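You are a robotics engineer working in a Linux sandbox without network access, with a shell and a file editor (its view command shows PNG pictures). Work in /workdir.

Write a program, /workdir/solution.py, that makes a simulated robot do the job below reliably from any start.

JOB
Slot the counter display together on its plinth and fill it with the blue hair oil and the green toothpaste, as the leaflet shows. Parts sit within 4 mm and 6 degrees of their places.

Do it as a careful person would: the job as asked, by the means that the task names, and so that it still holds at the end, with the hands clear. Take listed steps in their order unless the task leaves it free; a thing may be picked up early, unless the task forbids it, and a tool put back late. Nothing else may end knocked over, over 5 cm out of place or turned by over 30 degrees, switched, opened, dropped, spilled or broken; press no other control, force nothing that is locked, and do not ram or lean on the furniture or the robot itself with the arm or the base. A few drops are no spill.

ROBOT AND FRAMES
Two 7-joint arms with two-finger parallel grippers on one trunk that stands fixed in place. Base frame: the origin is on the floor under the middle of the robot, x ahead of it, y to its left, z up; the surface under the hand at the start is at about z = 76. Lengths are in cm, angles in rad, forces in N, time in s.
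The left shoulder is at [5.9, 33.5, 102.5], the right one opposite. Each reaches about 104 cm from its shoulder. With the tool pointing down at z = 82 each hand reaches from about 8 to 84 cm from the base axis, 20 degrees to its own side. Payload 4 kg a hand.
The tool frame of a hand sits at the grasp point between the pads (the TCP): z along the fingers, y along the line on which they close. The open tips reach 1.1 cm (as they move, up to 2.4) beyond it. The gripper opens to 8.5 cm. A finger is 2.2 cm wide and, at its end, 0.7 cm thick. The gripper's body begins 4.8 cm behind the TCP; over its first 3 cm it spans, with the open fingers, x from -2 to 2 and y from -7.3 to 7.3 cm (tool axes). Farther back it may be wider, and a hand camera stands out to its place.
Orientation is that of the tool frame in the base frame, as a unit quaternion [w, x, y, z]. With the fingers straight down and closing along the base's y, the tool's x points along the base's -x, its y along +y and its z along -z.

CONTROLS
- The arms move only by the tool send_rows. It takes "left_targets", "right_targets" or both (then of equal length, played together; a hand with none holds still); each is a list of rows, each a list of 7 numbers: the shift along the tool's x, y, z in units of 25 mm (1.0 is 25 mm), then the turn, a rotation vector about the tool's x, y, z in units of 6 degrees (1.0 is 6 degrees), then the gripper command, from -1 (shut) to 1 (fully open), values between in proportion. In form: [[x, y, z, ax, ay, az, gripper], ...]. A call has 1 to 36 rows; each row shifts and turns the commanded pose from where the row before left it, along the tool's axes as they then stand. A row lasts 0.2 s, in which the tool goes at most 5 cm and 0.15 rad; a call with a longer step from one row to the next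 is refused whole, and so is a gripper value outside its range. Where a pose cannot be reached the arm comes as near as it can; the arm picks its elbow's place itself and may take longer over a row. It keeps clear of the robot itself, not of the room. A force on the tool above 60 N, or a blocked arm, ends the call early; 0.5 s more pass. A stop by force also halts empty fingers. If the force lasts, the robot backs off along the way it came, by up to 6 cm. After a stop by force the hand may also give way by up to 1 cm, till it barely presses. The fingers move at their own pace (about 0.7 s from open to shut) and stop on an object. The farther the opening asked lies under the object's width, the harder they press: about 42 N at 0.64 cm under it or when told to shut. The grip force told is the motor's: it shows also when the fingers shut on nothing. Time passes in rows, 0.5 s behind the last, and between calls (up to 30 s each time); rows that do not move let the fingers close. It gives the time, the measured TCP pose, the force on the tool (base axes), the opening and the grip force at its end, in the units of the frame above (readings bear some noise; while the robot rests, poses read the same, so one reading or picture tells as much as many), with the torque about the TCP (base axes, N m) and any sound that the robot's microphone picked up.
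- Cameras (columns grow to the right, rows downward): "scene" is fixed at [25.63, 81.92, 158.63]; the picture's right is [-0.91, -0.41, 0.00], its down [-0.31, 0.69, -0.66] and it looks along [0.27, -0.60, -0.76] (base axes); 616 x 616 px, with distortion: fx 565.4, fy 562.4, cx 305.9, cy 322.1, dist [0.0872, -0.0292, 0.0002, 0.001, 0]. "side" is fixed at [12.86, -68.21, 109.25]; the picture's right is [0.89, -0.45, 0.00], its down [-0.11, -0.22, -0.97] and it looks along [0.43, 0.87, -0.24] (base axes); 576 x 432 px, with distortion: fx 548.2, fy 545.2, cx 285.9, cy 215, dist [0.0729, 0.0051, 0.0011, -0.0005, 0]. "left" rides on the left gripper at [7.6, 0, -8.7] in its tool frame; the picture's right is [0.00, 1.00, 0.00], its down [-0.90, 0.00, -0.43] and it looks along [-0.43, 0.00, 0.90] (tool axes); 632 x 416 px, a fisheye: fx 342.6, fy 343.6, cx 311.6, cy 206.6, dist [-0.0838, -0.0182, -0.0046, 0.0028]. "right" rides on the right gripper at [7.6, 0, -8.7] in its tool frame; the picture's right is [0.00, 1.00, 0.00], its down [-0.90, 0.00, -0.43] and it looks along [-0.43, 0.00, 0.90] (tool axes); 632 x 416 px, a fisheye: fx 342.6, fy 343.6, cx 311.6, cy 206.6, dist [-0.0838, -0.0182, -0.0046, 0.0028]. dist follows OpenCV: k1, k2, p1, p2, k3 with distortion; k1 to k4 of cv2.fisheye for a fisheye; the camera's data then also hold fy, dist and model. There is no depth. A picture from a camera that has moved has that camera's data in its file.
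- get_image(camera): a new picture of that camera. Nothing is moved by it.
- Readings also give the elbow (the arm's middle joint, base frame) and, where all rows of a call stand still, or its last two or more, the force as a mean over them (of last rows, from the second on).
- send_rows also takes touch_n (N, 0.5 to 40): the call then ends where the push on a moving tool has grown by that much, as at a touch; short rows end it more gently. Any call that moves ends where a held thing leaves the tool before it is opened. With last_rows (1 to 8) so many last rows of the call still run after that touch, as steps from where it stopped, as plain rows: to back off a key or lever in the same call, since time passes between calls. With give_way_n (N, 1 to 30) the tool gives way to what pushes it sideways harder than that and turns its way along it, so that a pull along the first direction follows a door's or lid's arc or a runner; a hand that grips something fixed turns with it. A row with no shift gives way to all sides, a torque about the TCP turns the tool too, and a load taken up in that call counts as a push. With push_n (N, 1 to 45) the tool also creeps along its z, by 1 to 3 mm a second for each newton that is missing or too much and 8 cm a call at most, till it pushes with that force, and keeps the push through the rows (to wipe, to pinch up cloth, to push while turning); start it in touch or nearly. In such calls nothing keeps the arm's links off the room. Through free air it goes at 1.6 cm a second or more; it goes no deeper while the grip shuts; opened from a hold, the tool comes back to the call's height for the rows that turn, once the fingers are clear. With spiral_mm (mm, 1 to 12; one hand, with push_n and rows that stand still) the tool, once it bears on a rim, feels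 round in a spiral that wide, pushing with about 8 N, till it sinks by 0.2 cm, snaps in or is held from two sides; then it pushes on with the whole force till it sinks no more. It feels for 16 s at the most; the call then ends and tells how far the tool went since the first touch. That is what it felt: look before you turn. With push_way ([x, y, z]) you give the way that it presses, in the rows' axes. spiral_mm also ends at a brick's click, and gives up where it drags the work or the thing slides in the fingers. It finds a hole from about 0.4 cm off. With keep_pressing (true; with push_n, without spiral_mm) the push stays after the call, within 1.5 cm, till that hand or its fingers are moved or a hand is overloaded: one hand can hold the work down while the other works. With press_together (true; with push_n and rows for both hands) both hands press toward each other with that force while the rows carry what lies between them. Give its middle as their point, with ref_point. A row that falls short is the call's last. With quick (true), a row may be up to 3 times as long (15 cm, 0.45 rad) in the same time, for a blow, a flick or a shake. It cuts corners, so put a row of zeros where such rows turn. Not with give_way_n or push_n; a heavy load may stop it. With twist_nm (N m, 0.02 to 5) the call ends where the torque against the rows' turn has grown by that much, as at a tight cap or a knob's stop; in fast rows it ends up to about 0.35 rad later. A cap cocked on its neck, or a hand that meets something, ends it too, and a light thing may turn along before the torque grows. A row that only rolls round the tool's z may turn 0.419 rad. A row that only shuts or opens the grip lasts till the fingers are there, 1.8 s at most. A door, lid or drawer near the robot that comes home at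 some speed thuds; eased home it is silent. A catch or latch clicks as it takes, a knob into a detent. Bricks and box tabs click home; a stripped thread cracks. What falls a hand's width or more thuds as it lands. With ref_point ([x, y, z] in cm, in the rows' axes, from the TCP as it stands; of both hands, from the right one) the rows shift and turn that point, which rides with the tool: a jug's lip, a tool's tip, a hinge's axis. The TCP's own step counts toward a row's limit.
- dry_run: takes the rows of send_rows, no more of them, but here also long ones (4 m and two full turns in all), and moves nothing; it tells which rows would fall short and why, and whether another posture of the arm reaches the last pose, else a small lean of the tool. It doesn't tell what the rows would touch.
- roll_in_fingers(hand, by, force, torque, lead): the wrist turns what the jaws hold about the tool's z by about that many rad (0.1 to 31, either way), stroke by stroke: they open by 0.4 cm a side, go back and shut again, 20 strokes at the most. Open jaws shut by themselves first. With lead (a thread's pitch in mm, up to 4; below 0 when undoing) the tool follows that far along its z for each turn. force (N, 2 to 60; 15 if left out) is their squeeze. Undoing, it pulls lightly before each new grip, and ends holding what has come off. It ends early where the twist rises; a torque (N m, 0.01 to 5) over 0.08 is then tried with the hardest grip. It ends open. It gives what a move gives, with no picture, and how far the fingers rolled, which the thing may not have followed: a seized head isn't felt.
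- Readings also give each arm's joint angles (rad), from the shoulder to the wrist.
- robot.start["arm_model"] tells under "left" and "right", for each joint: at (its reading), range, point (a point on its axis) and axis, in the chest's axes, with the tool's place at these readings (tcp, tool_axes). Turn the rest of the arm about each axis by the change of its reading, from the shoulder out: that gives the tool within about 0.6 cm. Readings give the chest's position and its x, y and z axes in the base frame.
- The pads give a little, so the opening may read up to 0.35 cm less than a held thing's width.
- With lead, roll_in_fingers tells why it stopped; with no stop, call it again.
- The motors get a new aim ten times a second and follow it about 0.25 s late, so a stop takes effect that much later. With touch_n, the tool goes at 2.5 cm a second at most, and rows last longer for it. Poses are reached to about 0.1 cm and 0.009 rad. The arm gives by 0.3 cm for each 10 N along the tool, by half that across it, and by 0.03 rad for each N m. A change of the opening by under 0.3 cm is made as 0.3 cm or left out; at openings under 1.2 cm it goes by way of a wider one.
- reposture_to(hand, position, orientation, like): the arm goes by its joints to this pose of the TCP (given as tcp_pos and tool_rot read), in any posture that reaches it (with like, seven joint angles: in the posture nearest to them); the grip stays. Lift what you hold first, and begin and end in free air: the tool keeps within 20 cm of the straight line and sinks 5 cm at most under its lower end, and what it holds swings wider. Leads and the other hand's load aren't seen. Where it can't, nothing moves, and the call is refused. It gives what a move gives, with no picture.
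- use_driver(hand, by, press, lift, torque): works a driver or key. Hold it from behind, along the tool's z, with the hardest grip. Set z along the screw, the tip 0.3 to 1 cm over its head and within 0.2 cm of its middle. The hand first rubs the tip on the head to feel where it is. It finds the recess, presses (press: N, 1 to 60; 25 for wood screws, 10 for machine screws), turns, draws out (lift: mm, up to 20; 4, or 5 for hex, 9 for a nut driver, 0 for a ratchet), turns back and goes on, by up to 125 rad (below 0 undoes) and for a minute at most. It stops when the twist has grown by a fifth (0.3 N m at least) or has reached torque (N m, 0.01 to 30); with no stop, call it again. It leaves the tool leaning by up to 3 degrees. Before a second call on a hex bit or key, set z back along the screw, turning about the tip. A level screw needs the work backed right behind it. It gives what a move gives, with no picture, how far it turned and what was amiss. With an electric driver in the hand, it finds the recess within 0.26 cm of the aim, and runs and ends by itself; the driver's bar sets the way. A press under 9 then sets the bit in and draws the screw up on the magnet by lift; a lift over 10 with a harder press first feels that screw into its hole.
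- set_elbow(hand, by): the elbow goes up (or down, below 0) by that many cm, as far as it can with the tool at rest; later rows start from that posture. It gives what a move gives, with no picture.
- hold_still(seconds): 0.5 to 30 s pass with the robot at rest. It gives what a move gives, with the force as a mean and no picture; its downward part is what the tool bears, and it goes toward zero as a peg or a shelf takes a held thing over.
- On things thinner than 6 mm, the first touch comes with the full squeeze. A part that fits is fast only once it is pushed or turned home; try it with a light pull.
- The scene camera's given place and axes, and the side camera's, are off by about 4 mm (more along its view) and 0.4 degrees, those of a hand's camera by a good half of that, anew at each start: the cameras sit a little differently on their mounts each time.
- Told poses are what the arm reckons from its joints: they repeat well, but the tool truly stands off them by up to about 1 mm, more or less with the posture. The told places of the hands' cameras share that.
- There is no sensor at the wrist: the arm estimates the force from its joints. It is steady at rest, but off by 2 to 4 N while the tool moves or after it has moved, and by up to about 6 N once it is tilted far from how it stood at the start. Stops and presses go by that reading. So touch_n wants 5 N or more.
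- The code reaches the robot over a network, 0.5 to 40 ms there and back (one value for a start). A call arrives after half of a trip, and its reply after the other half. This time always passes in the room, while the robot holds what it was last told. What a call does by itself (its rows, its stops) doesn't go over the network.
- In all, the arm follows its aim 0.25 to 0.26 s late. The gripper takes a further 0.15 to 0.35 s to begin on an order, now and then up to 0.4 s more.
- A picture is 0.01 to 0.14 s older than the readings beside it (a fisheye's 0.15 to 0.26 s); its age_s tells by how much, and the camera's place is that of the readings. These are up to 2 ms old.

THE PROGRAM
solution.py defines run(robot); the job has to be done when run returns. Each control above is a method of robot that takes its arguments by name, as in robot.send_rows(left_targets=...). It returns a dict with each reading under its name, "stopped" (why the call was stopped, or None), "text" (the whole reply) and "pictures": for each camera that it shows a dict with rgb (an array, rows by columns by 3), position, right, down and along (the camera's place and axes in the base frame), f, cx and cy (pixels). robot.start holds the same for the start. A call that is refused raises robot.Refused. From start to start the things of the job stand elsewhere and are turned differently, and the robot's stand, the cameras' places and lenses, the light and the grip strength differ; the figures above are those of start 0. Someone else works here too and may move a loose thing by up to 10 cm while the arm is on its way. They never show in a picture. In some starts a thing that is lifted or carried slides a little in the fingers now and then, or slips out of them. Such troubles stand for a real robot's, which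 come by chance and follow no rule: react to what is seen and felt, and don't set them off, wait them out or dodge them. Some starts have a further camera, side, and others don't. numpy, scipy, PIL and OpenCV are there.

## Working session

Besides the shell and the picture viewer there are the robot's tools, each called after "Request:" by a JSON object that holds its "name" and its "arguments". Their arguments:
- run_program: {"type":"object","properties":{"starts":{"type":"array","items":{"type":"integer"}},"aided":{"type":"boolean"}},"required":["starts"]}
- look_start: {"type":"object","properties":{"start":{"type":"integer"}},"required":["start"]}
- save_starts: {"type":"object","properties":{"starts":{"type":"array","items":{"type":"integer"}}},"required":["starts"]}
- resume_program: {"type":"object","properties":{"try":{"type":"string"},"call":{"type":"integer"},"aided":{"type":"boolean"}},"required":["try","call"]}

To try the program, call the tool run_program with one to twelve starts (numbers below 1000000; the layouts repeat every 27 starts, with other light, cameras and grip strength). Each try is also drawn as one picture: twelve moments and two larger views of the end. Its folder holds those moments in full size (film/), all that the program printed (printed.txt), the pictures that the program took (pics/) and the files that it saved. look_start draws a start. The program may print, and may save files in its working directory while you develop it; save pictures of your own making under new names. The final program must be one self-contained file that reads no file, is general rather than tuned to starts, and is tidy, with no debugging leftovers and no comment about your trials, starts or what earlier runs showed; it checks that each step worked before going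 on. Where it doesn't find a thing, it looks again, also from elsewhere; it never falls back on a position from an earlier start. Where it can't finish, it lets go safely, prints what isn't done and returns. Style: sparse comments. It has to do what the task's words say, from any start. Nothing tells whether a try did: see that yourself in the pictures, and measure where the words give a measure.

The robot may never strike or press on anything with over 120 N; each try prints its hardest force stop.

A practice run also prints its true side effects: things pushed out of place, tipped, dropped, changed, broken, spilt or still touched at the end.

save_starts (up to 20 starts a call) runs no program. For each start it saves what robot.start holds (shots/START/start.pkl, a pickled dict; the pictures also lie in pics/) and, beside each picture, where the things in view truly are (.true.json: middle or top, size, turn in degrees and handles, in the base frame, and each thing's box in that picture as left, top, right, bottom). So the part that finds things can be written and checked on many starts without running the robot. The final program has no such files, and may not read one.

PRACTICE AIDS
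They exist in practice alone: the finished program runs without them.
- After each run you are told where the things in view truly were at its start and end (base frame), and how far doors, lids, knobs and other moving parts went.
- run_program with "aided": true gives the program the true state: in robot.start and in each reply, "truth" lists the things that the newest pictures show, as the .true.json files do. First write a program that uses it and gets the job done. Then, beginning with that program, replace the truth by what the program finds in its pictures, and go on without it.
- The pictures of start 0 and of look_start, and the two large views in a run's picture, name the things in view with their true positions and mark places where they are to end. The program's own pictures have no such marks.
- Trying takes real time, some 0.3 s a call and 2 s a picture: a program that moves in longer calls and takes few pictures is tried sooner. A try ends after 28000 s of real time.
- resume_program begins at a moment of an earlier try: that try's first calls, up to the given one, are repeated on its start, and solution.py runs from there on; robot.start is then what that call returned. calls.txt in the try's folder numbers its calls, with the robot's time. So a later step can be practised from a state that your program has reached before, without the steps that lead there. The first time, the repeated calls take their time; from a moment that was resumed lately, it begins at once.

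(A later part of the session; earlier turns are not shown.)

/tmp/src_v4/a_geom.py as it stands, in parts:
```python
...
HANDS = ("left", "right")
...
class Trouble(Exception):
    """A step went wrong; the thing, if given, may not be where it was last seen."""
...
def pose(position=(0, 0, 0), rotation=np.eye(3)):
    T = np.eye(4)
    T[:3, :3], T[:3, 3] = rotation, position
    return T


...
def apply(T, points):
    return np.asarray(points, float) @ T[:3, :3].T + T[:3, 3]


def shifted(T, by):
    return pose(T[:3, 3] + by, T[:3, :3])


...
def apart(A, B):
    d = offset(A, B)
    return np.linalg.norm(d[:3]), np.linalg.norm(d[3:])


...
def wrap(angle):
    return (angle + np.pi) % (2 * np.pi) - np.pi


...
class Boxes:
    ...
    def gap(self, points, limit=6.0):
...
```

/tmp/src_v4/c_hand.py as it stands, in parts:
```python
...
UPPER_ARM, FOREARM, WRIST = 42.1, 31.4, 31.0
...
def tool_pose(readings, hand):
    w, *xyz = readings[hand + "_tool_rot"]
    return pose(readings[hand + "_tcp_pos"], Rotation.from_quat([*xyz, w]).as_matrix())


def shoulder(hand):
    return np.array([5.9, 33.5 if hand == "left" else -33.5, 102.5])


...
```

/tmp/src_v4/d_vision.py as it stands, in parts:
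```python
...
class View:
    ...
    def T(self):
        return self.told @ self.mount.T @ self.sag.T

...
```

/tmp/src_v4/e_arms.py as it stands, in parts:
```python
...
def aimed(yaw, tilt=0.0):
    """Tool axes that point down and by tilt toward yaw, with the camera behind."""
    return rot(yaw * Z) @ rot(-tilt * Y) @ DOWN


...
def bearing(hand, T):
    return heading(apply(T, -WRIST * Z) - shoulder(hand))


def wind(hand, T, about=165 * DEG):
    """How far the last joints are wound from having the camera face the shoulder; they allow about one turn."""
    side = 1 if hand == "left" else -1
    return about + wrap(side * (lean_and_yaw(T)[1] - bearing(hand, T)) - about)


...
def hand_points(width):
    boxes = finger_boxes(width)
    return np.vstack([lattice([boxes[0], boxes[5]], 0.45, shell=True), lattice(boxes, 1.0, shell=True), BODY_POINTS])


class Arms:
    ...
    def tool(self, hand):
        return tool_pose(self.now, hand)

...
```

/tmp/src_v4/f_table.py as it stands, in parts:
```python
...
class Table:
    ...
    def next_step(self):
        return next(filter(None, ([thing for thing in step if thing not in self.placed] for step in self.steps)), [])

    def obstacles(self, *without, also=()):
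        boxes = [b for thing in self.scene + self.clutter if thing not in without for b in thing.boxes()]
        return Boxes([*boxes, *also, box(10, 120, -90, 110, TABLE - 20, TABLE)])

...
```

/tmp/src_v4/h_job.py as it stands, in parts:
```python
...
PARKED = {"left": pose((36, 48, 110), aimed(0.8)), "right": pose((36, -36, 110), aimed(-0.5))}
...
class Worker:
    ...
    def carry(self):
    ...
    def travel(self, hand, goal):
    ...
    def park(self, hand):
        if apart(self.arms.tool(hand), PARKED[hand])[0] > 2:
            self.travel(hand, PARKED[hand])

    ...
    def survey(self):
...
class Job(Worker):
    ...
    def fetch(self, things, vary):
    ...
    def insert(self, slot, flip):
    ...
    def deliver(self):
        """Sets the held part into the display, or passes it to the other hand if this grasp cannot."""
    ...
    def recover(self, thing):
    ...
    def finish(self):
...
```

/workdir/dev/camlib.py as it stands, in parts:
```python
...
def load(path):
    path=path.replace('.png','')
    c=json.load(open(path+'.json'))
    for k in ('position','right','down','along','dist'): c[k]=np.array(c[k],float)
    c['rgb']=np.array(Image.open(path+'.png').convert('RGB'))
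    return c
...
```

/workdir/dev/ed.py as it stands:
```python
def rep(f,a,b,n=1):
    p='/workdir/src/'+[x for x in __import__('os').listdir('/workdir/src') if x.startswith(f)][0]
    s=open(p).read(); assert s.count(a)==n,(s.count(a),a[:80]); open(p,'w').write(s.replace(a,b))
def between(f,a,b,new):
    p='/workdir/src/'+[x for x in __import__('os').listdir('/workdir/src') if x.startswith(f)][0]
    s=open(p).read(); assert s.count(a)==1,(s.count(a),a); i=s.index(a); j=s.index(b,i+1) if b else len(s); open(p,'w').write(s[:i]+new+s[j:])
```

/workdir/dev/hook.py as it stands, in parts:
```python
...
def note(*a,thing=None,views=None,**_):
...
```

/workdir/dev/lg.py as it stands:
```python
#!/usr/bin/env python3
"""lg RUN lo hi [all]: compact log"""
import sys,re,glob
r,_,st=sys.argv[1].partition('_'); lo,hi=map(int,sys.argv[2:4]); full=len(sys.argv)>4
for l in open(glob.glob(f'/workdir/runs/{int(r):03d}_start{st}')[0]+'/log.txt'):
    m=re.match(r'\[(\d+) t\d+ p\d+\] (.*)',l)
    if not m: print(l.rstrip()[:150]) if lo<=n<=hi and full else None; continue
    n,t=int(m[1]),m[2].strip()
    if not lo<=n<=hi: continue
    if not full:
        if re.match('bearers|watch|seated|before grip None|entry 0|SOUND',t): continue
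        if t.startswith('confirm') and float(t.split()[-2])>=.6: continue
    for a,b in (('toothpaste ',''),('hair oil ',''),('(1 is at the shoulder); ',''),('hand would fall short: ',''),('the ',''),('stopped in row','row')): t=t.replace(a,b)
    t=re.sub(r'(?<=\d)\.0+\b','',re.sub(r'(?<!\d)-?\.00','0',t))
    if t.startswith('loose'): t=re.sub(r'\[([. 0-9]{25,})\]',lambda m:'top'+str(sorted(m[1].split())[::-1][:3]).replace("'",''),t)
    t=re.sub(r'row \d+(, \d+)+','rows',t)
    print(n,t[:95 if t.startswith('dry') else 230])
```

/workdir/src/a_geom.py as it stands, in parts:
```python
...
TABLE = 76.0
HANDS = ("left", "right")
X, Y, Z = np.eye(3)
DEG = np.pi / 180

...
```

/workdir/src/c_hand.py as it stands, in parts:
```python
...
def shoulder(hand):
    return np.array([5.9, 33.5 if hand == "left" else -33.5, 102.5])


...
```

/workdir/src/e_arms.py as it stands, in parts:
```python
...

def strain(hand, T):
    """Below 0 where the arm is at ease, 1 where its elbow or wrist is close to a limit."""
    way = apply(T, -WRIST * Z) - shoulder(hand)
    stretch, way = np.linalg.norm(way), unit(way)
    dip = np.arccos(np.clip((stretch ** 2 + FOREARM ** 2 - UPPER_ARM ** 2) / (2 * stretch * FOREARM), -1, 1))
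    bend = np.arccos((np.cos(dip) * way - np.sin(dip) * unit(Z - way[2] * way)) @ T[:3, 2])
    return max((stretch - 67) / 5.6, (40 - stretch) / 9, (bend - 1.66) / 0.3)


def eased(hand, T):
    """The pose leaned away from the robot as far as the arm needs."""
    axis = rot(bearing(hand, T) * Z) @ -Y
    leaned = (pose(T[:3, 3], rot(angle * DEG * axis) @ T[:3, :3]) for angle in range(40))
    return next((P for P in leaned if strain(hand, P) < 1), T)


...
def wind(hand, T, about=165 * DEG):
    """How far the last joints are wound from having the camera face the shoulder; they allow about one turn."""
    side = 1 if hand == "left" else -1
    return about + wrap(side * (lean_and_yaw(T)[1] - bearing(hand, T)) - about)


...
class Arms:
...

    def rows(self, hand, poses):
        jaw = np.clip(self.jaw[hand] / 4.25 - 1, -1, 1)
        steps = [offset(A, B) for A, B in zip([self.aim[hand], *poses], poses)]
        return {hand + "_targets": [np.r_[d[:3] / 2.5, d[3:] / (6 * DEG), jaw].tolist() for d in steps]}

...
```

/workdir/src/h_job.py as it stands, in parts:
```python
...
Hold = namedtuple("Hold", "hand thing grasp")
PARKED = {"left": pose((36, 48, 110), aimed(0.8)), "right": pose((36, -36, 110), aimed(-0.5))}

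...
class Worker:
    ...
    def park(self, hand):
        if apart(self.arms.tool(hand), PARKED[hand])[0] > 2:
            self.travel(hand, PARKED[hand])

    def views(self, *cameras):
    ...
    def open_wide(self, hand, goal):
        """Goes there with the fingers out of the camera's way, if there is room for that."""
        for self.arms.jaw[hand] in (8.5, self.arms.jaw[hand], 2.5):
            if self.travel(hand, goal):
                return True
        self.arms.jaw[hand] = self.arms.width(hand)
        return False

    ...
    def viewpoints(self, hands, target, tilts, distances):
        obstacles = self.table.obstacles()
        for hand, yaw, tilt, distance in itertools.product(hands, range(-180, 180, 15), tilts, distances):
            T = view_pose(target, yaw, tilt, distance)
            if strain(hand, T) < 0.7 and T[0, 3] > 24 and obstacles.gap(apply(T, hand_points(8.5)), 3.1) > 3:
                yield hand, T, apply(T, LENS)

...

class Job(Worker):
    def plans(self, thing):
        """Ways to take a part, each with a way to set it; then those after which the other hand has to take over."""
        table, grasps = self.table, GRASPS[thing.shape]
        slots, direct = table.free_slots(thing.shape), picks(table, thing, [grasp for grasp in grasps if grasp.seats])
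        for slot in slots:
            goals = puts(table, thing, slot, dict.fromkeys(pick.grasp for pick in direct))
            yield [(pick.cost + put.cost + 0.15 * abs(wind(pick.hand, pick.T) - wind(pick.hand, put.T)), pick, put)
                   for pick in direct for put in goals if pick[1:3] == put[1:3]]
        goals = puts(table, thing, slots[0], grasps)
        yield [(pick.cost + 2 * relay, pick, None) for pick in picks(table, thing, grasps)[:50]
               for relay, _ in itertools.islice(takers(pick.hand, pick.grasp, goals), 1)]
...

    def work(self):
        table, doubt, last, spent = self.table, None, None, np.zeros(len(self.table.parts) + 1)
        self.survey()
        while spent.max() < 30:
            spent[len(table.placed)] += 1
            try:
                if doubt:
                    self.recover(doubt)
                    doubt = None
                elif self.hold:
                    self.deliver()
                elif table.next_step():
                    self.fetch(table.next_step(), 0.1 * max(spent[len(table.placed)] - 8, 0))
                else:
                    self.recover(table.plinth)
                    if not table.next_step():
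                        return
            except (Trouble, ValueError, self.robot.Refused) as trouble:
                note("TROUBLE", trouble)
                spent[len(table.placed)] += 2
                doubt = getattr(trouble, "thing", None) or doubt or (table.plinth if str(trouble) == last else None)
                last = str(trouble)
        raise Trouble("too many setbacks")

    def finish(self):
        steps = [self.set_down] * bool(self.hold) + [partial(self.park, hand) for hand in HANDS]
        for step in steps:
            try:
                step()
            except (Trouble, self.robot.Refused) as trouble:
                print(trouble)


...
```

View /workdir/start0/pics/000_scene.png

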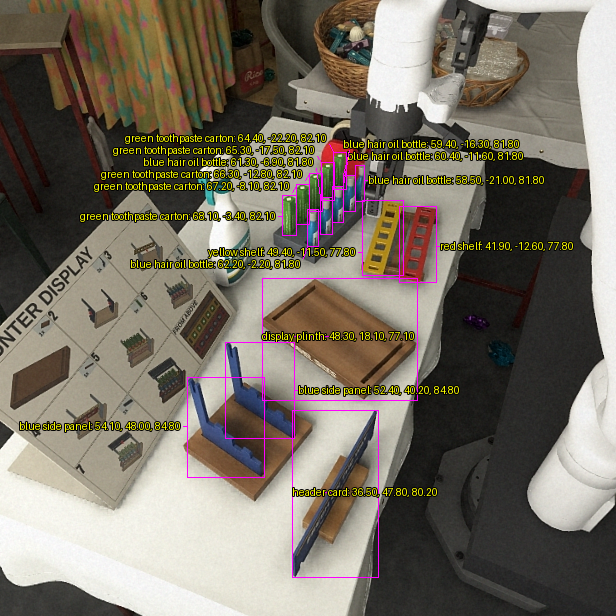

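```bash
cd /workdir; cat dev/ed.py; python3 - <<'E'
import sys; sys.path.insert(0,'dev')
from ed import *
rep('e','''def eased(hand, T):''','''def elbow_ahead(hand, T):
    """How far the upper arm leans forward. Where it stands upright, the shoulder's joints spin against each other."""
    way = apply(T, -WRIST * Z) - shoulder(hand)
    stretch = np.linalg.norm(way)
    return np.arccos(way[2] / stretch) - corner(stretch, UPPER_ARM, FOREARM)


def eased(hand, T):''')
rep('e','''    dip = np.arccos(np.clip((stretch ** 2 + FOREARM ** 2 - UPPER_ARM ** 2) / (2 * stretch * FOREARM), -1, 1))
''','''    dip = corner(stretch, FOREARM, UPPER_ARM)
''')
rep('e','''def strain(hand, T):''','''def corner(a, b, opposite):
    return np.arccos(np.clip((a ** 2 + b ** 2 - opposite ** 2) / (2 * a * b), -1, 1))


def strain(hand, T):''')
rep('e','''    side = 1 if hand == "left" else -1
    return about + wrap(side * (lean''','''    return about + wrap(SIDE[hand] * (lean''')
rep('e','''    side = 1 if hand == "left" else -1
    return side * (wind''','''    return SIDE[hand] * (wind''')
rep('a','''HANDS = ("left", "right")
''','''HANDS = ("left", "right")
SIDE = {"left": 1, "right": -1}
''')
rep('a','''33.5 if hand == "left" else -33.5''','''33.5 * SIDE[hand]''')
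rep('e','''    def rows(self, hand, poses):''','''    def twisted(self, hand):
        q = self.now[hand + "_joint angles"]
        return abs(q[0] + SIDE[hand] * bearing(hand, self.tool(hand))) > 1.4 or q[5] < 0

    def untwist(self, hand, T):
        """Goes there by the joints, into the plain posture with the elbow up."""
        like = [-SIDE[hand] * bearing(hand, T), 0.3, 0, 1.3, 0, 1.55, np.pi - wind(hand, T)]
        self.now = self.robot.reposture_to(hand=hand, position=T[:3, 3].tolist(), like=[float(angle) for angle in like],
                                           orientation=np.roll(Rotation.from_matrix(T[:3, :3]).as_quat(), 1).tolist())
        self.aim[hand], self.resting = self.tool(hand), False
        note("untwisted", hand, self.now[hand + "_joint angles"], apart(T, self.tool(hand)), self.now["stopped"])

    def rows(self, hand, poses):''')
rep('h','''PARKED = {"left": pose((36, 48, 110), aimed(0.8)), "right": pose((36, -36, 110), aimed(-0.5))}''',
'''PARKED = {"left": pose((43, 55, 111), aimed(0.95)), "right": pose((45, -51, 111), aimed(-0.85))}''')
rep('h','''        if apart(self.arms.tool(hand), PARKED[hand])[0] > 2:
            self.travel(hand, PARKED[hand])
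''','''        arms, goal = self.arms, PARKED[hand]
        there = apart(arms.tool(hand), goal)[0] < 2 or self.travel(hand, goal)
        if arms.twisted(hand) and (there or self.travel(hand, eased(hand, shifted(arms.aim[hand], (118 - arms.aim[hand][2, 3]) * Z)))):
            arms.untwist(hand, goal)
            self.carry()
''')
rep('h','''            if strain(hand, T) < 0.7 and T[0, 3] > 24 and obstacles.gap(apply(T, hand_points(8.5)), 3.1) > 3:''',
'''            if strain(hand, T) < 0.7 and elbow_ahead(hand, T) > 0.05 and T[0, 3] > 24 and obstacles.gap(apply(T, hand_points(8.5)), 3.1) > 3:''')
E
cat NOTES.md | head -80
```

```text
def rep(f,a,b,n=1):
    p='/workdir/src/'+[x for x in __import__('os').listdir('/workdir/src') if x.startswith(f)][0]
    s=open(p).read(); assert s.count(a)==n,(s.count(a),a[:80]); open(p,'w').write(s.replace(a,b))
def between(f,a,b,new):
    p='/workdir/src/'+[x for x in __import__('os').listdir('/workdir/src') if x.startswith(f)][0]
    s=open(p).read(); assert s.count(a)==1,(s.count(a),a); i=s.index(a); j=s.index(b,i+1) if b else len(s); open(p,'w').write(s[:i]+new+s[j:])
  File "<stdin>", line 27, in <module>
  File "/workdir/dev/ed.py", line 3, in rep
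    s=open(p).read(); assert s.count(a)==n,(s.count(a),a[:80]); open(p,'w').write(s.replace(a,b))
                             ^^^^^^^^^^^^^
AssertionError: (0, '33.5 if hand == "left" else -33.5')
```

```bash
cd /workdir; python3 - <<'E'
import sys; sys.path.insert(0,'dev')
from ed import *
rep('c','''33.5 if hand == "left" else -33.5''','''33.5 * SIDE[hand]''')
rep('e','''    def rows(self, hand, poses):''','''    def twisted(self, hand):
        q = self.now[hand + "_joint angles"]
        return abs(q[0] + SIDE[hand] * bearing(hand, self.tool(hand))) > 1.4 or q[5] < 0

    def untwist(self, hand, T):
        """Goes there by the joints, into the plain posture with the elbow up."""
        like = [-SIDE[hand] * bearing(hand, T), 0.3, 0, 1.3, 0, 1.55, np.pi - wind(hand, T)]
        self.now = self.robot.reposture_to(hand=hand, position=T[:3, 3].tolist(), like=[float(angle) for angle in like],
                                           orientation=np.roll(Rotation.from_matrix(T[:3, :3]).as_quat(), 1).tolist())
        self.aim[hand], self.resting = self.tool(hand), False
        note("untwisted", hand, self.now[hand + "_joint angles"], apart(T, self.tool(hand)), self.now["stopped"])

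    def rows(self, hand, poses):''')
rep('h','''PARKED = {"left": pose((36, 48, 110), aimed(0.8)), "right": pose((36, -36, 110), aimed(-0.5))}''',
'''PARKED = {"left": pose((43, 55, 111), aimed(0.95)), "right": pose((45, -51, 111), aimed(-0.85))}''')
rep('h','''        if apart(self.arms.tool(hand), PARKED[hand])[0] > 2:
            self.travel(hand, PARKED[hand])
''','''        arms, goal = self.arms, PARKED[hand]
        there = apart(arms.tool(hand), goal)[0] < 2 or self.travel(hand, goal)
        if arms.twisted(hand) and (there or self.travel(hand, eased(hand, shifted(arms.aim[hand], (118 - arms.aim[hand][2, 3]) * Z)))):
            arms.untwist(hand, goal)
            self.carry()
''')
rep('h','''            if strain(hand, T) < 0.7 and T[0, 3] > 24 and obstacles.gap(apply(T, hand_points(8.5)), 3.1) > 3:''',
'''            if strain(hand, T) < 0.7 and elbow_ahead(hand, T) > 0.05 and T[0, 3] > 24 and obstacles.gap(apply(T, hand_points(8.5)), 3.1) > 3:''')
E
python3 - <<'E'
import pickle,glob,numpy as np,sys
sys.path.insert(0,'/workdir/dev')
from common import *
for d in sorted(glob.glob('/workdir/runs/01[356]_*')):
    calls=pickle.load(open(d+'/calls.pkl','rb'))
    out=[]
    for h in HANDS:
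        R=[c[2] for c in calls if c[2] and c[0]=='send_rows' and h+'_targets' in c[1]]
        q=np.array([r[h+'_joint angles'] for r in R]); T=[tool_pose(r,h) for r in R]
        tw=np.abs(q[:,0]+SIDE[h]*np.array([bearing(h,t) for t in T])); ea=np.array([elbow_ahead(h,t) for t in T])
        out.append(f"{h} n{len(R)} tw>1.1:{(tw>1.1).sum()} >1.4:{(tw>1.4).sum()} ahead<.05:{(ea<.05).sum()} J6<0:{(q[:,5]<0).sum()} minJ6 {q[:,5].min():.2f} maxJ5 {np.abs(q[:,4]).max():.1f}")
    print(d[-11:],*out)
E
```

```text
013_start28 left n123 tw>1.1:0 >1.4:0 ahead<.05:2 J6<0:0 minJ6 0.48 maxJ5 1.6 right n124 tw>1.1:0 >1.4:0 ahead<.05:10 J6<0:0 minJ6 0.60 maxJ5 1.1
013_start31 left n210 tw>1.1:0 >1.4:0 ahead<.05:4 J6<0:0 minJ6 0.41 maxJ5 1.5 right n35 tw>1.1:0 >1.4:0 ahead<.05:9 J6<0:0 minJ6 0.71 maxJ5 0.8
013_start36 left n141 tw>1.1:0 >1.4:0 ahead<.05:2 J6<0:0 minJ6 0.18 maxJ5 0.8 right n108 tw>1.1:0 >1.4:0 ahead<.05:12 J6<0:0 minJ6 0.55 maxJ5 0.8
013_start37 left n113 tw>1.1:0 >1.4:0 ahead<.05:5 J6<0:0 minJ6 0.25 maxJ5 1.1 right n179 tw>1.1:3 >1.4:2 ahead<.05:14 J6<0:0 minJ6 0.54 maxJ5 0.8
013_start39 left n278 tw>1.1:0 >1.4:0 ahead<.05:4 J6<0:2 minJ6 -0.11 maxJ5 1.3 right n38 tw>1.1:0 >1.4:0 ahead<.05:11 J6<0:0 minJ6 0.61 maxJ5 0.7
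013_start40 left n224 tw>1.1:1 >1.4:1 ahead<.05:3 J6<0:0 minJ6 0.44 maxJ5 1.1 right n32 tw>1.1:0 >1.4:0 ahead<.05:8 J6<0:0 minJ6 0.70 maxJ5 0.9
013_start41 left n163 tw>1.1:4 >1.4:2 ahead<.05:2 J6<0:0 minJ6 0.19 maxJ5 0.9 right n132 tw>1.1:5 >1.4:0 ahead<.05:15 J6<0:0 minJ6 0.58 maxJ5 1.4
013_start53 left n279 tw>1.1:0 >1.4:0 ahead<.05:3 J6<0:0 minJ6 0.58 maxJ5 1.5 right n48 tw>1.1:0 >1.4:0 ahead<.05:16 J6<0:0 minJ6 0.56 maxJ5 0.9
015_start31 left n248 tw>1.1:0 >1.4:0 ahead<.05:2 J6<0:0 minJ6 0.41 maxJ5 1.5 right n71 tw>1.1:0 >1.4:0 ahead<.05:26 J6<0:0 minJ6 0.71 maxJ5 0.8
015_start37 left n128 tw>1.1:0 >1.4:0 ahead<.05:12 J6<0:0 minJ6 0.24 maxJ5 1.1 right n174 tw>1.1:3 >1.4:2 ahead<.05:11 J6<0:0 minJ6 0.54 maxJ5 0.8
015_start39 left n242 tw>1.1:0 >1.4:0 ahead<.05:2 J6<0:0 minJ6 0.12 maxJ5 1.3 right n56 tw>1.1:0 >1.4:0 ahead<.05:19 J6<0:0 minJ6 0.62 maxJ5 0.8
015_start41 left n173 tw>1.1:6 >1.4:2 ahead<.05:4 J6<0:0 minJ6 0.22 maxJ5 0.9 right n138 tw>1.1:2 >1.4:0 ahead<.05:14 J6<0:0 minJ6 0.57 maxJ5 1.2
016_start17 left n174 tw>1.1:174 >1.4:174 ahead<.05:6 J6<0:0 minJ6 0.18 maxJ5 1.7 right n172 tw>1.1:3 >1.4:0 ahead<.05:34 J6<0:0 minJ6 0.08 maxJ5 1.1
016_start20 left n234 tw>1.1:2 >1.4:2 ahead<.05:5 J6<0:0 minJ6 0.25 maxJ5 1.3 right n152 tw>1.1:139 >1.4:139 ahead<.05:26 J6<0:0 minJ6 0.53 maxJ5 1.0
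016_start21 left n293 tw>1.1:0 >1.4:0 ahead<.05:7 J6<0:0 minJ6 0.09 maxJ5 1.2 right n145 tw>1.1:1 >1.4:0 ahead<.05:20 J6<0:0 minJ6 0.55 maxJ5 1.3
016_start22 left n203 tw>1.1:0 >1.4:0 ahead<.05:8 J6<0:0 minJ6 0.50 maxJ5 1.6 right n236 tw>1.1:38 >1.4:37 ahead<.05:33 J6<0:0 minJ6 0.04 maxJ5 1.6
```

```bash
cd /workdir; python3 - <<'E'
import sys; sys.path.insert(0,'dev')
from ed import *
rep('e','''> 1.4 or q[5] < 0''','''> 1.4 or abs(q[4]) > 2.3''')
rep('h','''        """Goes there with the fingers out of the camera's way, if there is room for that."""
''','''        """Goes there with the fingers out of the camera's way, if there is room for that."""
        if self.arms.twisted(hand):
            self.park(hand)
''')
between('h','    def work(self):','    def finish(self):','''    def step(self, vary):
        for hand in filter(self.arms.twisted, HANDS):
            self.park(hand)
        if not self.hold:
            self.passes = 0
            return self.fetch(self.table.next_step(), vary)
        self.passes += 1
        if self.passes > 7:
            raise Trouble(f"could not bring the {self.hold.thing.name} to its place", self.hold.thing)
        self.deliver()

    def work(self):
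        table, doubt, last, spent = self.table, None, None, np.zeros(len(self.table.parts) + 1)
        self.survey()
        while spent.max() < 36:
            spent[len(table.placed)] += 1
            try:
                if doubt:
                    self.recover(doubt)
                    doubt = None
                elif table.next_step():
                    self.step(0.1 * max(spent[len(table.placed)] - 8, 0))
                else:
                    self.recover(table.plinth)
                    if not table.next_step():
                        return
            except (Trouble, ValueError, self.robot.Refused) as trouble:
                note("TROUBLE", trouble)
                spent[len(table.placed)] += 2
                doubt = getattr(trouble, "thing", None) or doubt or (table.plinth if str(trouble) == last else None)
                last = str(trouble)
        raise Trouble("too many setbacks")

''')
rep('h','''class Job(Worker):
''','''class Job(Worker):
    passes = 0

''')
E
cat src/f_table.py
```

```text
# ---------------------------------------------------------------- what is where

SUNK = PLINTH_TOP - GROOVE_FLOOR
# how far a part goes down from its first touch to its seat
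DEPTH = {PANEL: SUNK, YELLOW: TAB, RED: TAB, HEADER: 16.5 - FORK[1] + NOTCH,
         CARTON: YELLOW_TAB[1] + 0.5 - SUNK, BOTTLE: RED_TAB[1] + 0.5 - SUNK}
ROW = {PANEL: 0, YELLOW: YELLOW_TAB[0], CARTON: YELLOW_TAB[0], RED: RED_TAB[0], BOTTLE: RED_TAB[0], HEADER: FORK[0]}
HALF_TURN = pose(rotation=rot(np.pi * Z))
# how far a pose may be off, along and about its axes
NUDGED = (0.25, 0.25, 0.06, 0.002, 0.002, 0.013)
SEATED = (0.1, 0.1, 0.04, 0.01, 0.01, 0.012)


def sags(views):
    return [view.sag for view in views]


def flips(shape):
    return [np.eye(4)] + [HALF_TURN] * (shape is not PANEL)


def turned(shape, T, vector):
    return T @ pose(shape.middle, rot(vector)) @ pose(-shape.middle)


def lookalikes(T):
    """The poses in which a carton has much the same outline."""
    return [turned(CARTON, turned(CARTON, T, end * X), quarter * np.pi / 2 * Z) for end in (0, np.pi) for quarter in range(4)]


def facing(T, eye):
    """How large a carton's front looks from the eye."""
    way = eye - apply(T, CARTON.middle - Y)
    return -way @ T[:3, 1] / (way @ way)


class Kit:
    """Things that stand together, with their stand."""

    def __init__(self, name, members, *stand):
        self.name, self.stand, self.members = name, Thing(name, Bulk(*stand)), dict(members)

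    def put(self, T):
        self.stand.T = T
        for thing, place in self.members.items():
            thing.T = None if T is None else T @ place

    @property
    def things(self):
        return [self.stand, *self.members]


class Table:
    def __init__(self):
        self.rng = np.random.default_rng(0)
        self.plinth, self.header = Thing("plinth", PLINTH), Thing("header card", HEADER)
        self.yellow, self.red = Thing("yellow shelf", YELLOW), Thing("red shelf", RED)
        self.panels = [Thing("side panel", PANEL) for _ in range(2)]
        self.cartons = [Thing("toothpaste carton", CARTON) for _ in range(5)]
        self.bottles = [Thing("hair oil bottle", BOTTLE) for _ in range(5)]
        self.steps = [self.panels, [self.yellow], [self.red], self.cartons, self.bottles, [self.header]]
        self.parts = [thing for step in self.steps for thing in step]
        self.kits = [
            Kit("plinth", [(self.plinth, pose())]),
            Kit("shelves", [(self.red, pose((0, -3.8, 1.6))), (self.yellow, pose((0, 3.8, 1.6)))],
                box(-9.6, -8.6, -6.3, 6.3, 0, 1.5), box(8.6, 9.6, -6.3, 6.3, 0, 1.5), box(-9, 9, -0.8, 0.8, 0, 0.5)),
            Kit("side panels", [(panel, pose((x, 0, 0.6))) for panel, x in zip(self.panels, (-4, 4))],
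                box(-7.5, 7.5, -7.2, 7.2, 0, 2.2)),
            Kit("goods", [(thing, pose((4.8 * (i - 2), y, 0.6))) for row, y in ((self.bottles, -3), (self.cartons, 3))
                          for i, thing in enumerate(row)], box(-12.2, 12.2, -5.4, 5.4, 0, 3.4)),
            Kit("header card", [(self.header, pose((0, 0, 0.5)))], box(-6, 6, -2.5, 2.5, 0, 2))]
        self.homes = {thing: (kit, place) for kit in self.kits for thing, place in kit.members.items()}
        self.scene = [self.plinth, *self.parts, *(kit.stand for kit in self.kits)]
        self.clutter = []
        self.placed = {}          # thing: its slot in the display

    @property
    def display(self):
        return [self.plinth, *self.placed]

    @property
    def area(self):
        """The corners of the stretch of table that the stands cover."""
        points = lattice([b for thing in (self.plinth, *(kit.stand for kit in self.kits)) for b in thing.boxes()], 30)
        return np.array([points.min(0), points.max(0)])[:, :2]

    def next_step(self):
        return next(filter(None, ([thing for thing in step if thing not in self.placed] for step in self.steps)), [])

    def obstacles(self, *without, also=()):
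        boxes = [b for thing in self.scene + self.clutter if thing not in without for b in thing.boxes()]
        return Boxes([*boxes, *also, box(10, 120, -90, 110, TABLE - 20, TABLE)])

    def bearers(self, shape):
        return {PANEL: [], CARTON: [self.yellow], BOTTLE: [self.red]}.get(shape, self.panels)

    def seat(self, shape, slot):
        """Where a part belongs, going by the parts that carry it as they were last seen."""
        if shape is PANEL:
            return self.plinth.T @ pose((slot * SPAN, 0, GROOVE_FLOOR))
        if shape in (CARTON, BOTTLE):
            shelf, = self.bearers(shape)
            along = shelf.T[:3, 0] * np.sign(shelf.T[:3, 0] @ self.plinth.T[:3, 0])
            x, y, z = apply(shelf.T, 0.5 * Z) + slot * PITCH * along
            return pose((x, y, z - DEPTH[shape]), rot(heading(along) * Z))
        z = {YELLOW: YELLOW_TAB[1], RED: RED_TAB[1], HEADER: FORK[1] - NOTCH}[shape]
        a, b = (apply(panel.T, (0, ROW[shape], z + DEPTH[shape])) for panel in sorted(self.panels, key=self.placed.get))
        return pose((a + b) / 2 - DEPTH[shape] * Z, rot(heading(b - a) * Z))

    def play(self, shape, slot):
        """How far a part can be moved in its seat toward its exact place on the plinth."""
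        exact = np.array([slot * (SPAN if shape is PANEL else PITCH), ROW[shape]])
        return np.clip(0.7 * (exact - offset(self.plinth.T, self.seat(shape, slot))[:2]), -0.13, 0.13)

    def free_slots(self, shape):
        """The side panels are set from the right, the goods from the left."""
        taken = [slot for thing, slot in self.placed.items() if thing.shape is shape]
        slots = set({PANEL: (-1, 1), CARTON: range(-2, 3), BOTTLE: range(-2, 3)}.get(shape, [0])) - set(taken)
        if any(bearer not in self.placed for bearer in self.bearers(shape)):
            return []
        return sorted(slots, key=lambda slot: np.linalg.norm(self.seat(shape, slot)[:3, 3] - shoulder("right")), reverse=shape is not PANEL)

    def sits(self, thing, slot, slack=1.0):
        shape = thing.shape
        limits = np.array({PANEL: (0.35, 2 * DEG), CARTON: (0.45, 5 * DEG), BOTTLE: (0.45, 5 * DEG)}.get(shape, (0.4, 3 * DEG)))
        middle = pose(shape.middle)
        return any((apart(self.seat(shape, slot) @ flip @ middle, thing.T @ middle) < slack * limits).all() for flip in flips(shape))

    def enter(self, thing):
        """Notes whether a part is in the display, in its stand or loose."""
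        kit, place = self.homes[thing]
        self.placed.pop(thing, None)
        kit.members.pop(thing, None)
        if thing.T is not None:
            self.placed.update((thing, slot) for slot in self.free_slots(thing.shape) if self.sits(thing, slot))
            if np.linalg.norm(thing.middle - apply(kit.stand.T @ place, thing.shape.middle)) < 0.4:
                kit.members[thing] = inv(kit.stand.T) @ thing.T

    def fit(self, things, views, spread, frame=None, cameras=()):
        body = Body(things, spread, frame)
        body.grope(views, self.scene, self.rng)
        settle([body], views, self.scene, cameras)
        return body

    def confirm(self, things, views, spread, frame=None, cameras=()):
        """Corrects the things' poses by the views; false if these show that they are not there."""
        for scale in (1, 3):
            body = self.fit(things, views, np.multiply(spread, scale), frame, cameras)
            note("confirm", things[0].name, len(things), offset(body.expected, body.T), body.support, body.shown)
            if body.support >= 0.55:
                return True
            body.put(body.expected)
        return body.shown < 12

    def find_kit(self, kit, views, near=None):
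        before, best = kit.stand.T, None
        kit.put(None)
        for score, T in Scan(views, [self.plinth, *self.parts]).search([(t.shape, place) for t, place in kit.members.items()], 4, near, 15):
            if best and (score < 0.8 * best[2] or best[0] > 0.7):
                break
            fits = []
            for view in views:
                kit.put(T)
                fits.append(self.fit(kit.things, [view], [0.6, 0.6, 0.2, 0.005, 0.005, 0.05]))
            fits = sorted((body for body in fits if body.shown > 30), key=lambda body: -body.support)
            if len(fits) > 1 and (not best or fits[1].support + score > best[0] + best[2]):
                mean = np.mean([offset(T, body.T) for body in fits[:2]], 0)
                best = fits[1].support, T @ nudge(mean * [1, 1, 0, 0, 0, 1]), score
        note("kit", kit.name, best and (best[0], best[2]))
        found = bool(best) and best[0] > 0.55
        kit.put(best[1] if found else before)
        return found

    def find_display(self, views):
        before = self.plinth.T
        kit = Kit("display", [(thing, inv(before) @ thing.T) for thing in self.display])
        kit.put(before)
        found = self.find_kit(kit, views, before[:3, 3])
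        if not self.placed and self.plinth.T[:3, 1] @ before[:3, 1] < 0:
            self.plinth.T = self.plinth.T @ HALF_TURN
        return found and self.confirm(self.display, views, [0.3, 0.3, 0.06, 0.002, 0.002, 0.02])

    def find_clutter(self, views):
        """The spray bottle, the tape dispenser, and the leaflet that leans back behind the work."""
        self.clutter, scan = [], Scan(views, [self.plinth, *self.parts])
        for colour, levels, height, margin in (("teal", (3, 6, 8, 21, 23), 28, 2.5), ("red", (2, 4, 6), 11.5, 1.5)):
            points = scan.blob(colour, levels)
            if points is not None:
                centre, size, angle = cv2.minAreaRect(points.astype(np.float32))
                a, b = np.clip(np.array(size) / 2, 2.5, 8) + margin
                self.clutter.append(Thing(colour, Bulk(box(-a, a, -b, b, 0, height)), pose((*centre, TABLE), rot(angle * DEG * Z))))
                note("clutter", colour, centre, size, angle)
        back = max(apply(thing.T, thing.shape.hull)[:, 0].max() for thing in [self.plinth, *self.panels])
        self.clutter.append(Thing("leaflet", Bulk(box(0, 20, -8, 60, -10, 32)),
                                  pose((back + 3, self.plinth.T[1, 3], TABLE), rot(22 * DEG * Y))))

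    def calibrate(self, views, mounts):
        """Finds how the cameras sit on their mounts, from the same things seen from many sides."""
        bodies = [Body(kit.things, [1, 1, 0.08, 0.001, 0.001, 0.1]) for kit in self.kits]
        matches = []
        for kit, body in zip(self.kits[:2], bodies):
            for view in views:
                alone = self.fit(kit.things, [view], [0.6, 0.6, 0.3, 0.005, 0.005, 0.02])
                if alone.shown > 60 and alone.support > 0.6:
                    for thing, line in alone.outlines([view], self.scene, 4):
                        line.match(1.0)
                        matches.append((body, thing, line))
                alone.put(alone.expected)
        cameras = [*mounts, *(view.sag for view in views if view.name in HANDS)]
        for scale in (10, 4, 2):
            adjust(matches, bodies + cameras, scale)
        for kit, body in zip(self.kits[2:], bodies[2:]):
            body.put(self.fit(kit.things, views, [0.5, 0.5, 0.05, 0.001, 0.001, 0.03]).T)
        settle(bodies, views, self.scene, cameras)
        note("calibrated", len(matches), [b.support for b in bodies])

    def overlap(self, thing):
        """From 0 where a part is clear of the table and the other parts, to 1 where it would be deep in them."""
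        hollow = [kit.stand for kit in self.kits] + [self.plinth] * (thing.shape is PANEL)
        solid = self.obstacles(thing, *self.clutter, *hollow)
        return ramp(-solid.gap(apply(thing.T, thing.shape.hull), 1), 0.3, 1)

    def trial(self, thing, T, views):
        """Fits a part from a rough pose; gives how well the pictures bear it out there, and the pose."""
        shape, thing.T = thing.shape, T
        spread = [0.5, 0.5, 0.5, *np.minimum(1.0 / np.hypot(*(np.roll(shape.hi - shape.lo, k) for k in (1, 2))), 0.25)]
        body = self.fit([thing], views, spread, T @ pose(shape.middle), sags(views))
        for view in views:
            view.sag.T = view.sag.expected
        return ((body.support + body.backing.mean()) / 2 - 0.3 * self.overlap(thing)) * ramp(body.shown, 20, 60), thing.T

    def find_loose(self, thing, scan, spot):
        """Fits a part that may lie any way round at a spot; gives how well the pictures bear that out."""
        shape, views = thing.shape, scan.views
        places = [self.seat(shape, slot) for slot in self.free_slots(shape)]
        places += [kit.stand.T @ place for other, (kit, place) in self.homes.items() if other.shape is shape]
        guesses = [T for T in places if np.linalg.norm(apply(T, shape.hull) - spot, axis=1).min() < 2.5]
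        rolls = {CARTON: range(0, 90, 30), BOTTLE: range(0, 180, 45)}.get(shape, [0])
        pivot = pose({BOTTLE: 4.3 * Z}.get(shape, shape.middle))
        found = scan.tumble(shape, spot, self.rng)
        guesses += [T @ pivot @ pose(rotation=rot(end * X) @ rot(roll * DEG * Z)) @ inv(pivot) for score, T in found[:3]
                    for roll in rolls for end in (0, np.pi)[:1 + (shape in (BOTTLE, HEADER))] if score > 0.8 * found[0][0]]
        fits = sorted((self.trial(thing, T, views) for T in guesses), key=lambda fit: -fit[0])
        fits += [self.trial(thing, T @ pose(shift * shape.axis), views) for _, T in fits[:2] for shift in (-2.6, -1.3, 0, 1.3, 2.6)]
        support, thing.T = max(fits, key=lambda fit: fit[0])
        if shape in (YELLOW, RED) and thing.T[2, 2] < 0:
            thing.T = turned(shape, thing.T, np.pi * X)
        note("loose", spot, [s for s, _ in found[:3]], sorted([s for s, _ in fits])[:-4:-1], thing=thing, views=views, fits=fits)
        return support

    def read_print(self, carton, views):
        """Turns a carton's pose the right way round, by the broad and the thin line of print on its wide faces."""
        across, others = np.arange(-16, 17) * 0.05, self.obstacles(carton, *self.clutter)
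        lines = ndimage.gaussian_filter1d((np.abs(across + 0.23) < 0.25) + 0.8 * (np.abs(across - 0.4) < 0.13), 1.3)[3:-3]
        face = np.array([[(x, -1, z) for x in across] for z in np.arange(3.7, 7.3, 0.15)])
        poses, votes = lookalikes(carton.T), np.zeros(8)
        for (k, T), view in itertools.product(enumerate(poses), views):
            uv, seen = view.sees(apply(T, face), others)
            if view.focal[0] * facing(T, view.T[:3, 3]) > 7 and seen.all(1).sum() > 8:
                profile = np.log(sample(view.image, uv[seen.all(1)]).mean((0, 2)) + 5)
                shifts = np.lib.stride_tricks.sliding_window_view(profile, len(lines))
                votes[k] += ramp((unit(signal.detrend(shifts)) @ unit(signal.detrend(lines))).max(), 0.8, 0.97)
        carton.T = poses[votes.argmax()]
        note("print", votes, thing=carton)
        return abs(votes[:4].sum() - votes[4:].sum()) > 0.9
```

```bash
cd /workdir; python3 dev/lg.py 16_21 470 660 | grep -v " dry " | cut -c1-200 | head -70
```

```text
477 gripped 1.89 7.30 [-1 -.20 .60] | T 64.7 -12.7 82.1 y-93 t0 d[.05 -.13 -.04] 0.3
487 load <0 .01 -.08|0.6 0.1 0.1> [1 .99]  | T 45.7 25.1 97.8 y10 t1 d[.08 -.03 0] 0.1
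488 entry None | T 45.8 25.1 89.8 y11 t1 d[.03 -.04 .02] -0.4
491 load <-.01 -.04 -.02|-0.3 -0.3 -0.1> [1.04 1.01]  | T 45.8 25.1 89.8 y11 t1 d[.07 -.06 .05] -0.2
494 down [0 0 0] .03 [-1 -.30 .40] | T 45.8 25.1 83.7 y10 t0 d[.09 -.02 .04] 0.3
497 load <-.04 .05 -.04|-0 0.2 -0.2> [1.08 1.06]  | T 45.8 25.2 83.7 y10 t0 d[.10 -.05 .05] 0.4
502 PLACED carton 0 | T 45.8 25.2 83.7 y10 t0 d[.06 -.06 .03] 0.8
506 plan carton right -1 .72 [0 0 9.60] [.28 0 -.96] 115.26 True
516 gripped 1.89 8.90 [-.20 .70 .80] | T 64.5 -17.5 82.1 y-93 t1 d[-.06 -.11 -.01] 0.4
525 load <.01 .06 -.10|0.6 0.1 -0.3> [.91 .91]  | T 41.9 24.4 95.7 y10 t0 d[.10 -.04 .09] 0.4
526 entry None | T 42 24.2 89.8 y10 t0 d[.02 .04 .07] 0.3
529 load <0 -.05 -.01|-0.5 -0.1 0> [1.04 1.01]  | T 42 24.3 89.8 y10 t0 d[.04 -.05 .14] 0.4
535 down [0 0 0] .03 [-3.10 -1 .90] | T 41.9 24.4 83.7 y10 t0 d[.08 0 .09] 0.4
538 load <-.04 .02 -.01|0.4 0.2 -0.1> [1.01 .98]  | T 41.9 24.4 83.7 y10 t0 d[.11 .01 .08] 0.3
543 PLACED carton -1 | T 42 24.4 83.7 y10 t0 d[.02 -.04 .08] 0.6
543 TROUBLE no arm can bring carton to its place
558 spot [62.50 8.50 77.50]
562 spot [62.50 8.50 77.50]
562 loose [62.50 8.50 77.50] [.71] [.79 .79 .79] | T 61.6 11.5 77 y45 t90 d[.07 -.01 -.07] -35.4 myt90
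562 print [0 0 0 0 0 0 0 0] | T 61.6 11.5 77 y45 t90 d[.07 -.01 -.07] -27 myt90
566 print [0 0 0 0 0 0 0 0] | T 61.6 11.5 77 y45 t90 d[.07 -.01 -.07] -27 myt90
570 print [.81 0 0 0 0 .70 0 0] | T 61.6 11.5 77 y45 t90 d[.07 -.01 -.07] -27 myt90
570 print [.81 0 0 0 0 .70 0 0] | T 61.6 11.5 77 y45 t90 d[.07 -.01 -.07] -27 myt90
570 print [.81 0 0 0 0 .70 0 0] | T 61.6 11.5 77 y45 t90 d[.07 -.01 -.07] -27 myt90
571 plan carton left None .59 [0 0 1.40] [0 1 0] 306.11 True
577 confirm carton 1 <.12 -.47 -.05|0 0 0.1> .53 125.48
577 confirm carton 1 <.18 -.65 -.24|0.1 -0.1 0.1> .56 124.71
577 confirm carton 1 <0 0 -.01|0 -0.2 0> .57 124.73
582 gripped 1.92 1.70 [-.10 -2.80 3.50] | T 61.8 11.6 77 y48 t90 d[.06 -.76 -.32] -29.9 myt90
582 way out [0 0 0]
584 TROUBLE carton slipped out of fingers
598 spot [62 9 78]
602 spot [62.50 8.50 77.50]
602 loose [62.50 8.50 77.50] [.70] [.79 .79 .79] | T 61.6 11.6 77 y108 t90 d[.03 -.01 -.06] 66.8 myt90
602 print [0 0 0 0 0 0 0 0] | T 61.6 11.6 77 y108 t90 d[.03 -.01 -.06] -89.9 myt90
606 print [0 0 0 0 0 0 0 0] | T 61.6 11.6 77 y108 t90 d[.03 -.01 -.06] -89.9 myt90
610 print [.81 0 0 0 0 .67 0 0] | T 61.6 11.6 77 y108 t90 d[.03 -.01 -.06] -89.9 myt90
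610 print [.81 0 0 0 0 .67 0 0] | T 61.6 11.6 77 y108 t90 d[.03 -.01 -.06] -89.9 myt90
610 print [.81 0 0 0 0 .67 0 0] | T 61.6 11.6 77 y108 t90 d[.03 -.01 -.06] -89.9 myt90
611 plan carton left None .64 [0 0 1.40] [0 1 0] 306.32 True
617 confirm carton 1 <.13 -.47 -.04|0 0 0> .52 125.58
617 confirm carton 1 <.19 -.61 -.20|0.1 -0.1 0> .55 124.93
617 confirm carton 1 <0 0 -.01|0.1 -0.2 0> .55 124.91
622 gripped 1.92 1.20 [-2.20 -1.10 2.50] | T 61.6 11.6 77 y-170 t90 d[.22 -.62 -.27] 8.1 myt90
624 TROUBLE fingers did not get hold of carton
638 spot [62 9 78]
642 spot [62.50 8.50 77.50]
642 loose [62.50 8.50 77.50] [.70] [.77 .77 .77] | T 61.7 11.6 77 y-170 t90 d[-.01 .01 -.07] -13.8 myt90
642 print [0 0 0 0 0 0 0 0] | T 61.7 11.6 77 y-170 t90 d[-.01 .01 -.07] 7.7 myt90
646 print [0 0 0 0 0 0 0 0] | T 61.7 11.6 77 y-170 t90 d[-.01 .01 -.07] 7.7 myt90
650 print [.78 0 0 0 0 .78 0 0] | T 61.7 11.6 77 y-170 t90 d[-.01 .01 -.07] -13.8 myt90
650 print [.78 0 0 0 0 .78 0 0] | T 61.7 11.6 77 y-170 t90 d[-.01 .01 -.07] -13.8 myt90
650 print [.78 0 0 0 0 .78 0 0] | T 61.7 11.6 77 y-170 t90 d[-.01 .01 -.07] -13.8 myt90
650 plan carton left None 1.48 [0 0 5.50] [-.97 0 -.26] 302.29 False
650 plan carton left None 1.45 [0 0 5.50] [-.97 0 -.26] 122.29 False
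653 plan carton right None 1.84 [0 0 5.50] [-.87 0 .50] 278.07 True
654 travel right [62.08 10.66 84.19] no clear way
```

```bash
cd /workdir; cat dev/replay.py | sed -n 1,200p | grep -n "def \|return" | head -30; ls runs/016_start21/pics | sed -n '1,3p;'; ls runs/016_start21/pics | grep -E "^(5[5-8])"; ls runs/016_start21/*.pkl | tr '\n' ' ' | sed 's#runs/016_start21/##g'; grep -n "def " dev/common.py
```

```text
5:def loadcalls(run):
15:    return calls
18:    def __init__(s,run,on_note=None):
20:    def __getattr__(s,name):
21:        def call(**k):
26:                if name=='dry_run': return {'text':'ok'}
30:            return d
31:        return call
32:def replay(run,on_note=None,quiet=False):
34:    def _note(*a,thing=None,views=None):
40:    return job
41:def allviews(run,job,lo=0,hi=1e9):
47:    return out
48:def state(run,n):
60:    def view(i,cam=None):
62:        v=View(cam,calls[i][2]['pictures'][cam],mounts[cam],nows[i]); v.n=num[i]; v.now=nows[i]; v.truth=calls[i][2].get('truth'); return v
65:    return s
66:def things_of(v): return [t for t in (v.truth['things'] if isinstance(v.truth,dict) else v.truth) or [] if t['name'] in NAMES]
000_left.json
000_left.png
000_right.json
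550_right.json
550_right.png
563_right.json
563_right.png
564_left.json
564_left.png
568_right.json
568_right.png
569_left.json
569_left.png
577_right.json
577_right.png
578_left.json
578_left.png
582_right.json
582_right.png
583_left.json
583_left.png
calls.pkl state_223.pkl state_240.pkl state_263.pkl state_280.pkl state_337.pkl state_354.pkl state_433.pkl state_452.pkl state_543.pkl state_562.pkl state_584.pkl state_602.pkl state_624.pkl state_642.pkl state_666.pkl state_683.pkl state_869.pkl state_886.pkl 7:def note(*a,**k): pass
10:def tpose(t): return pose([*t['centre'][:2],t['foot_top_z'][0]],rot(Z*t['yaw']*DEG))
12:def overlay(view,things,scene=None,k=2,crop=True):
24:def row(ims,f='/tmp/o.png'):
```

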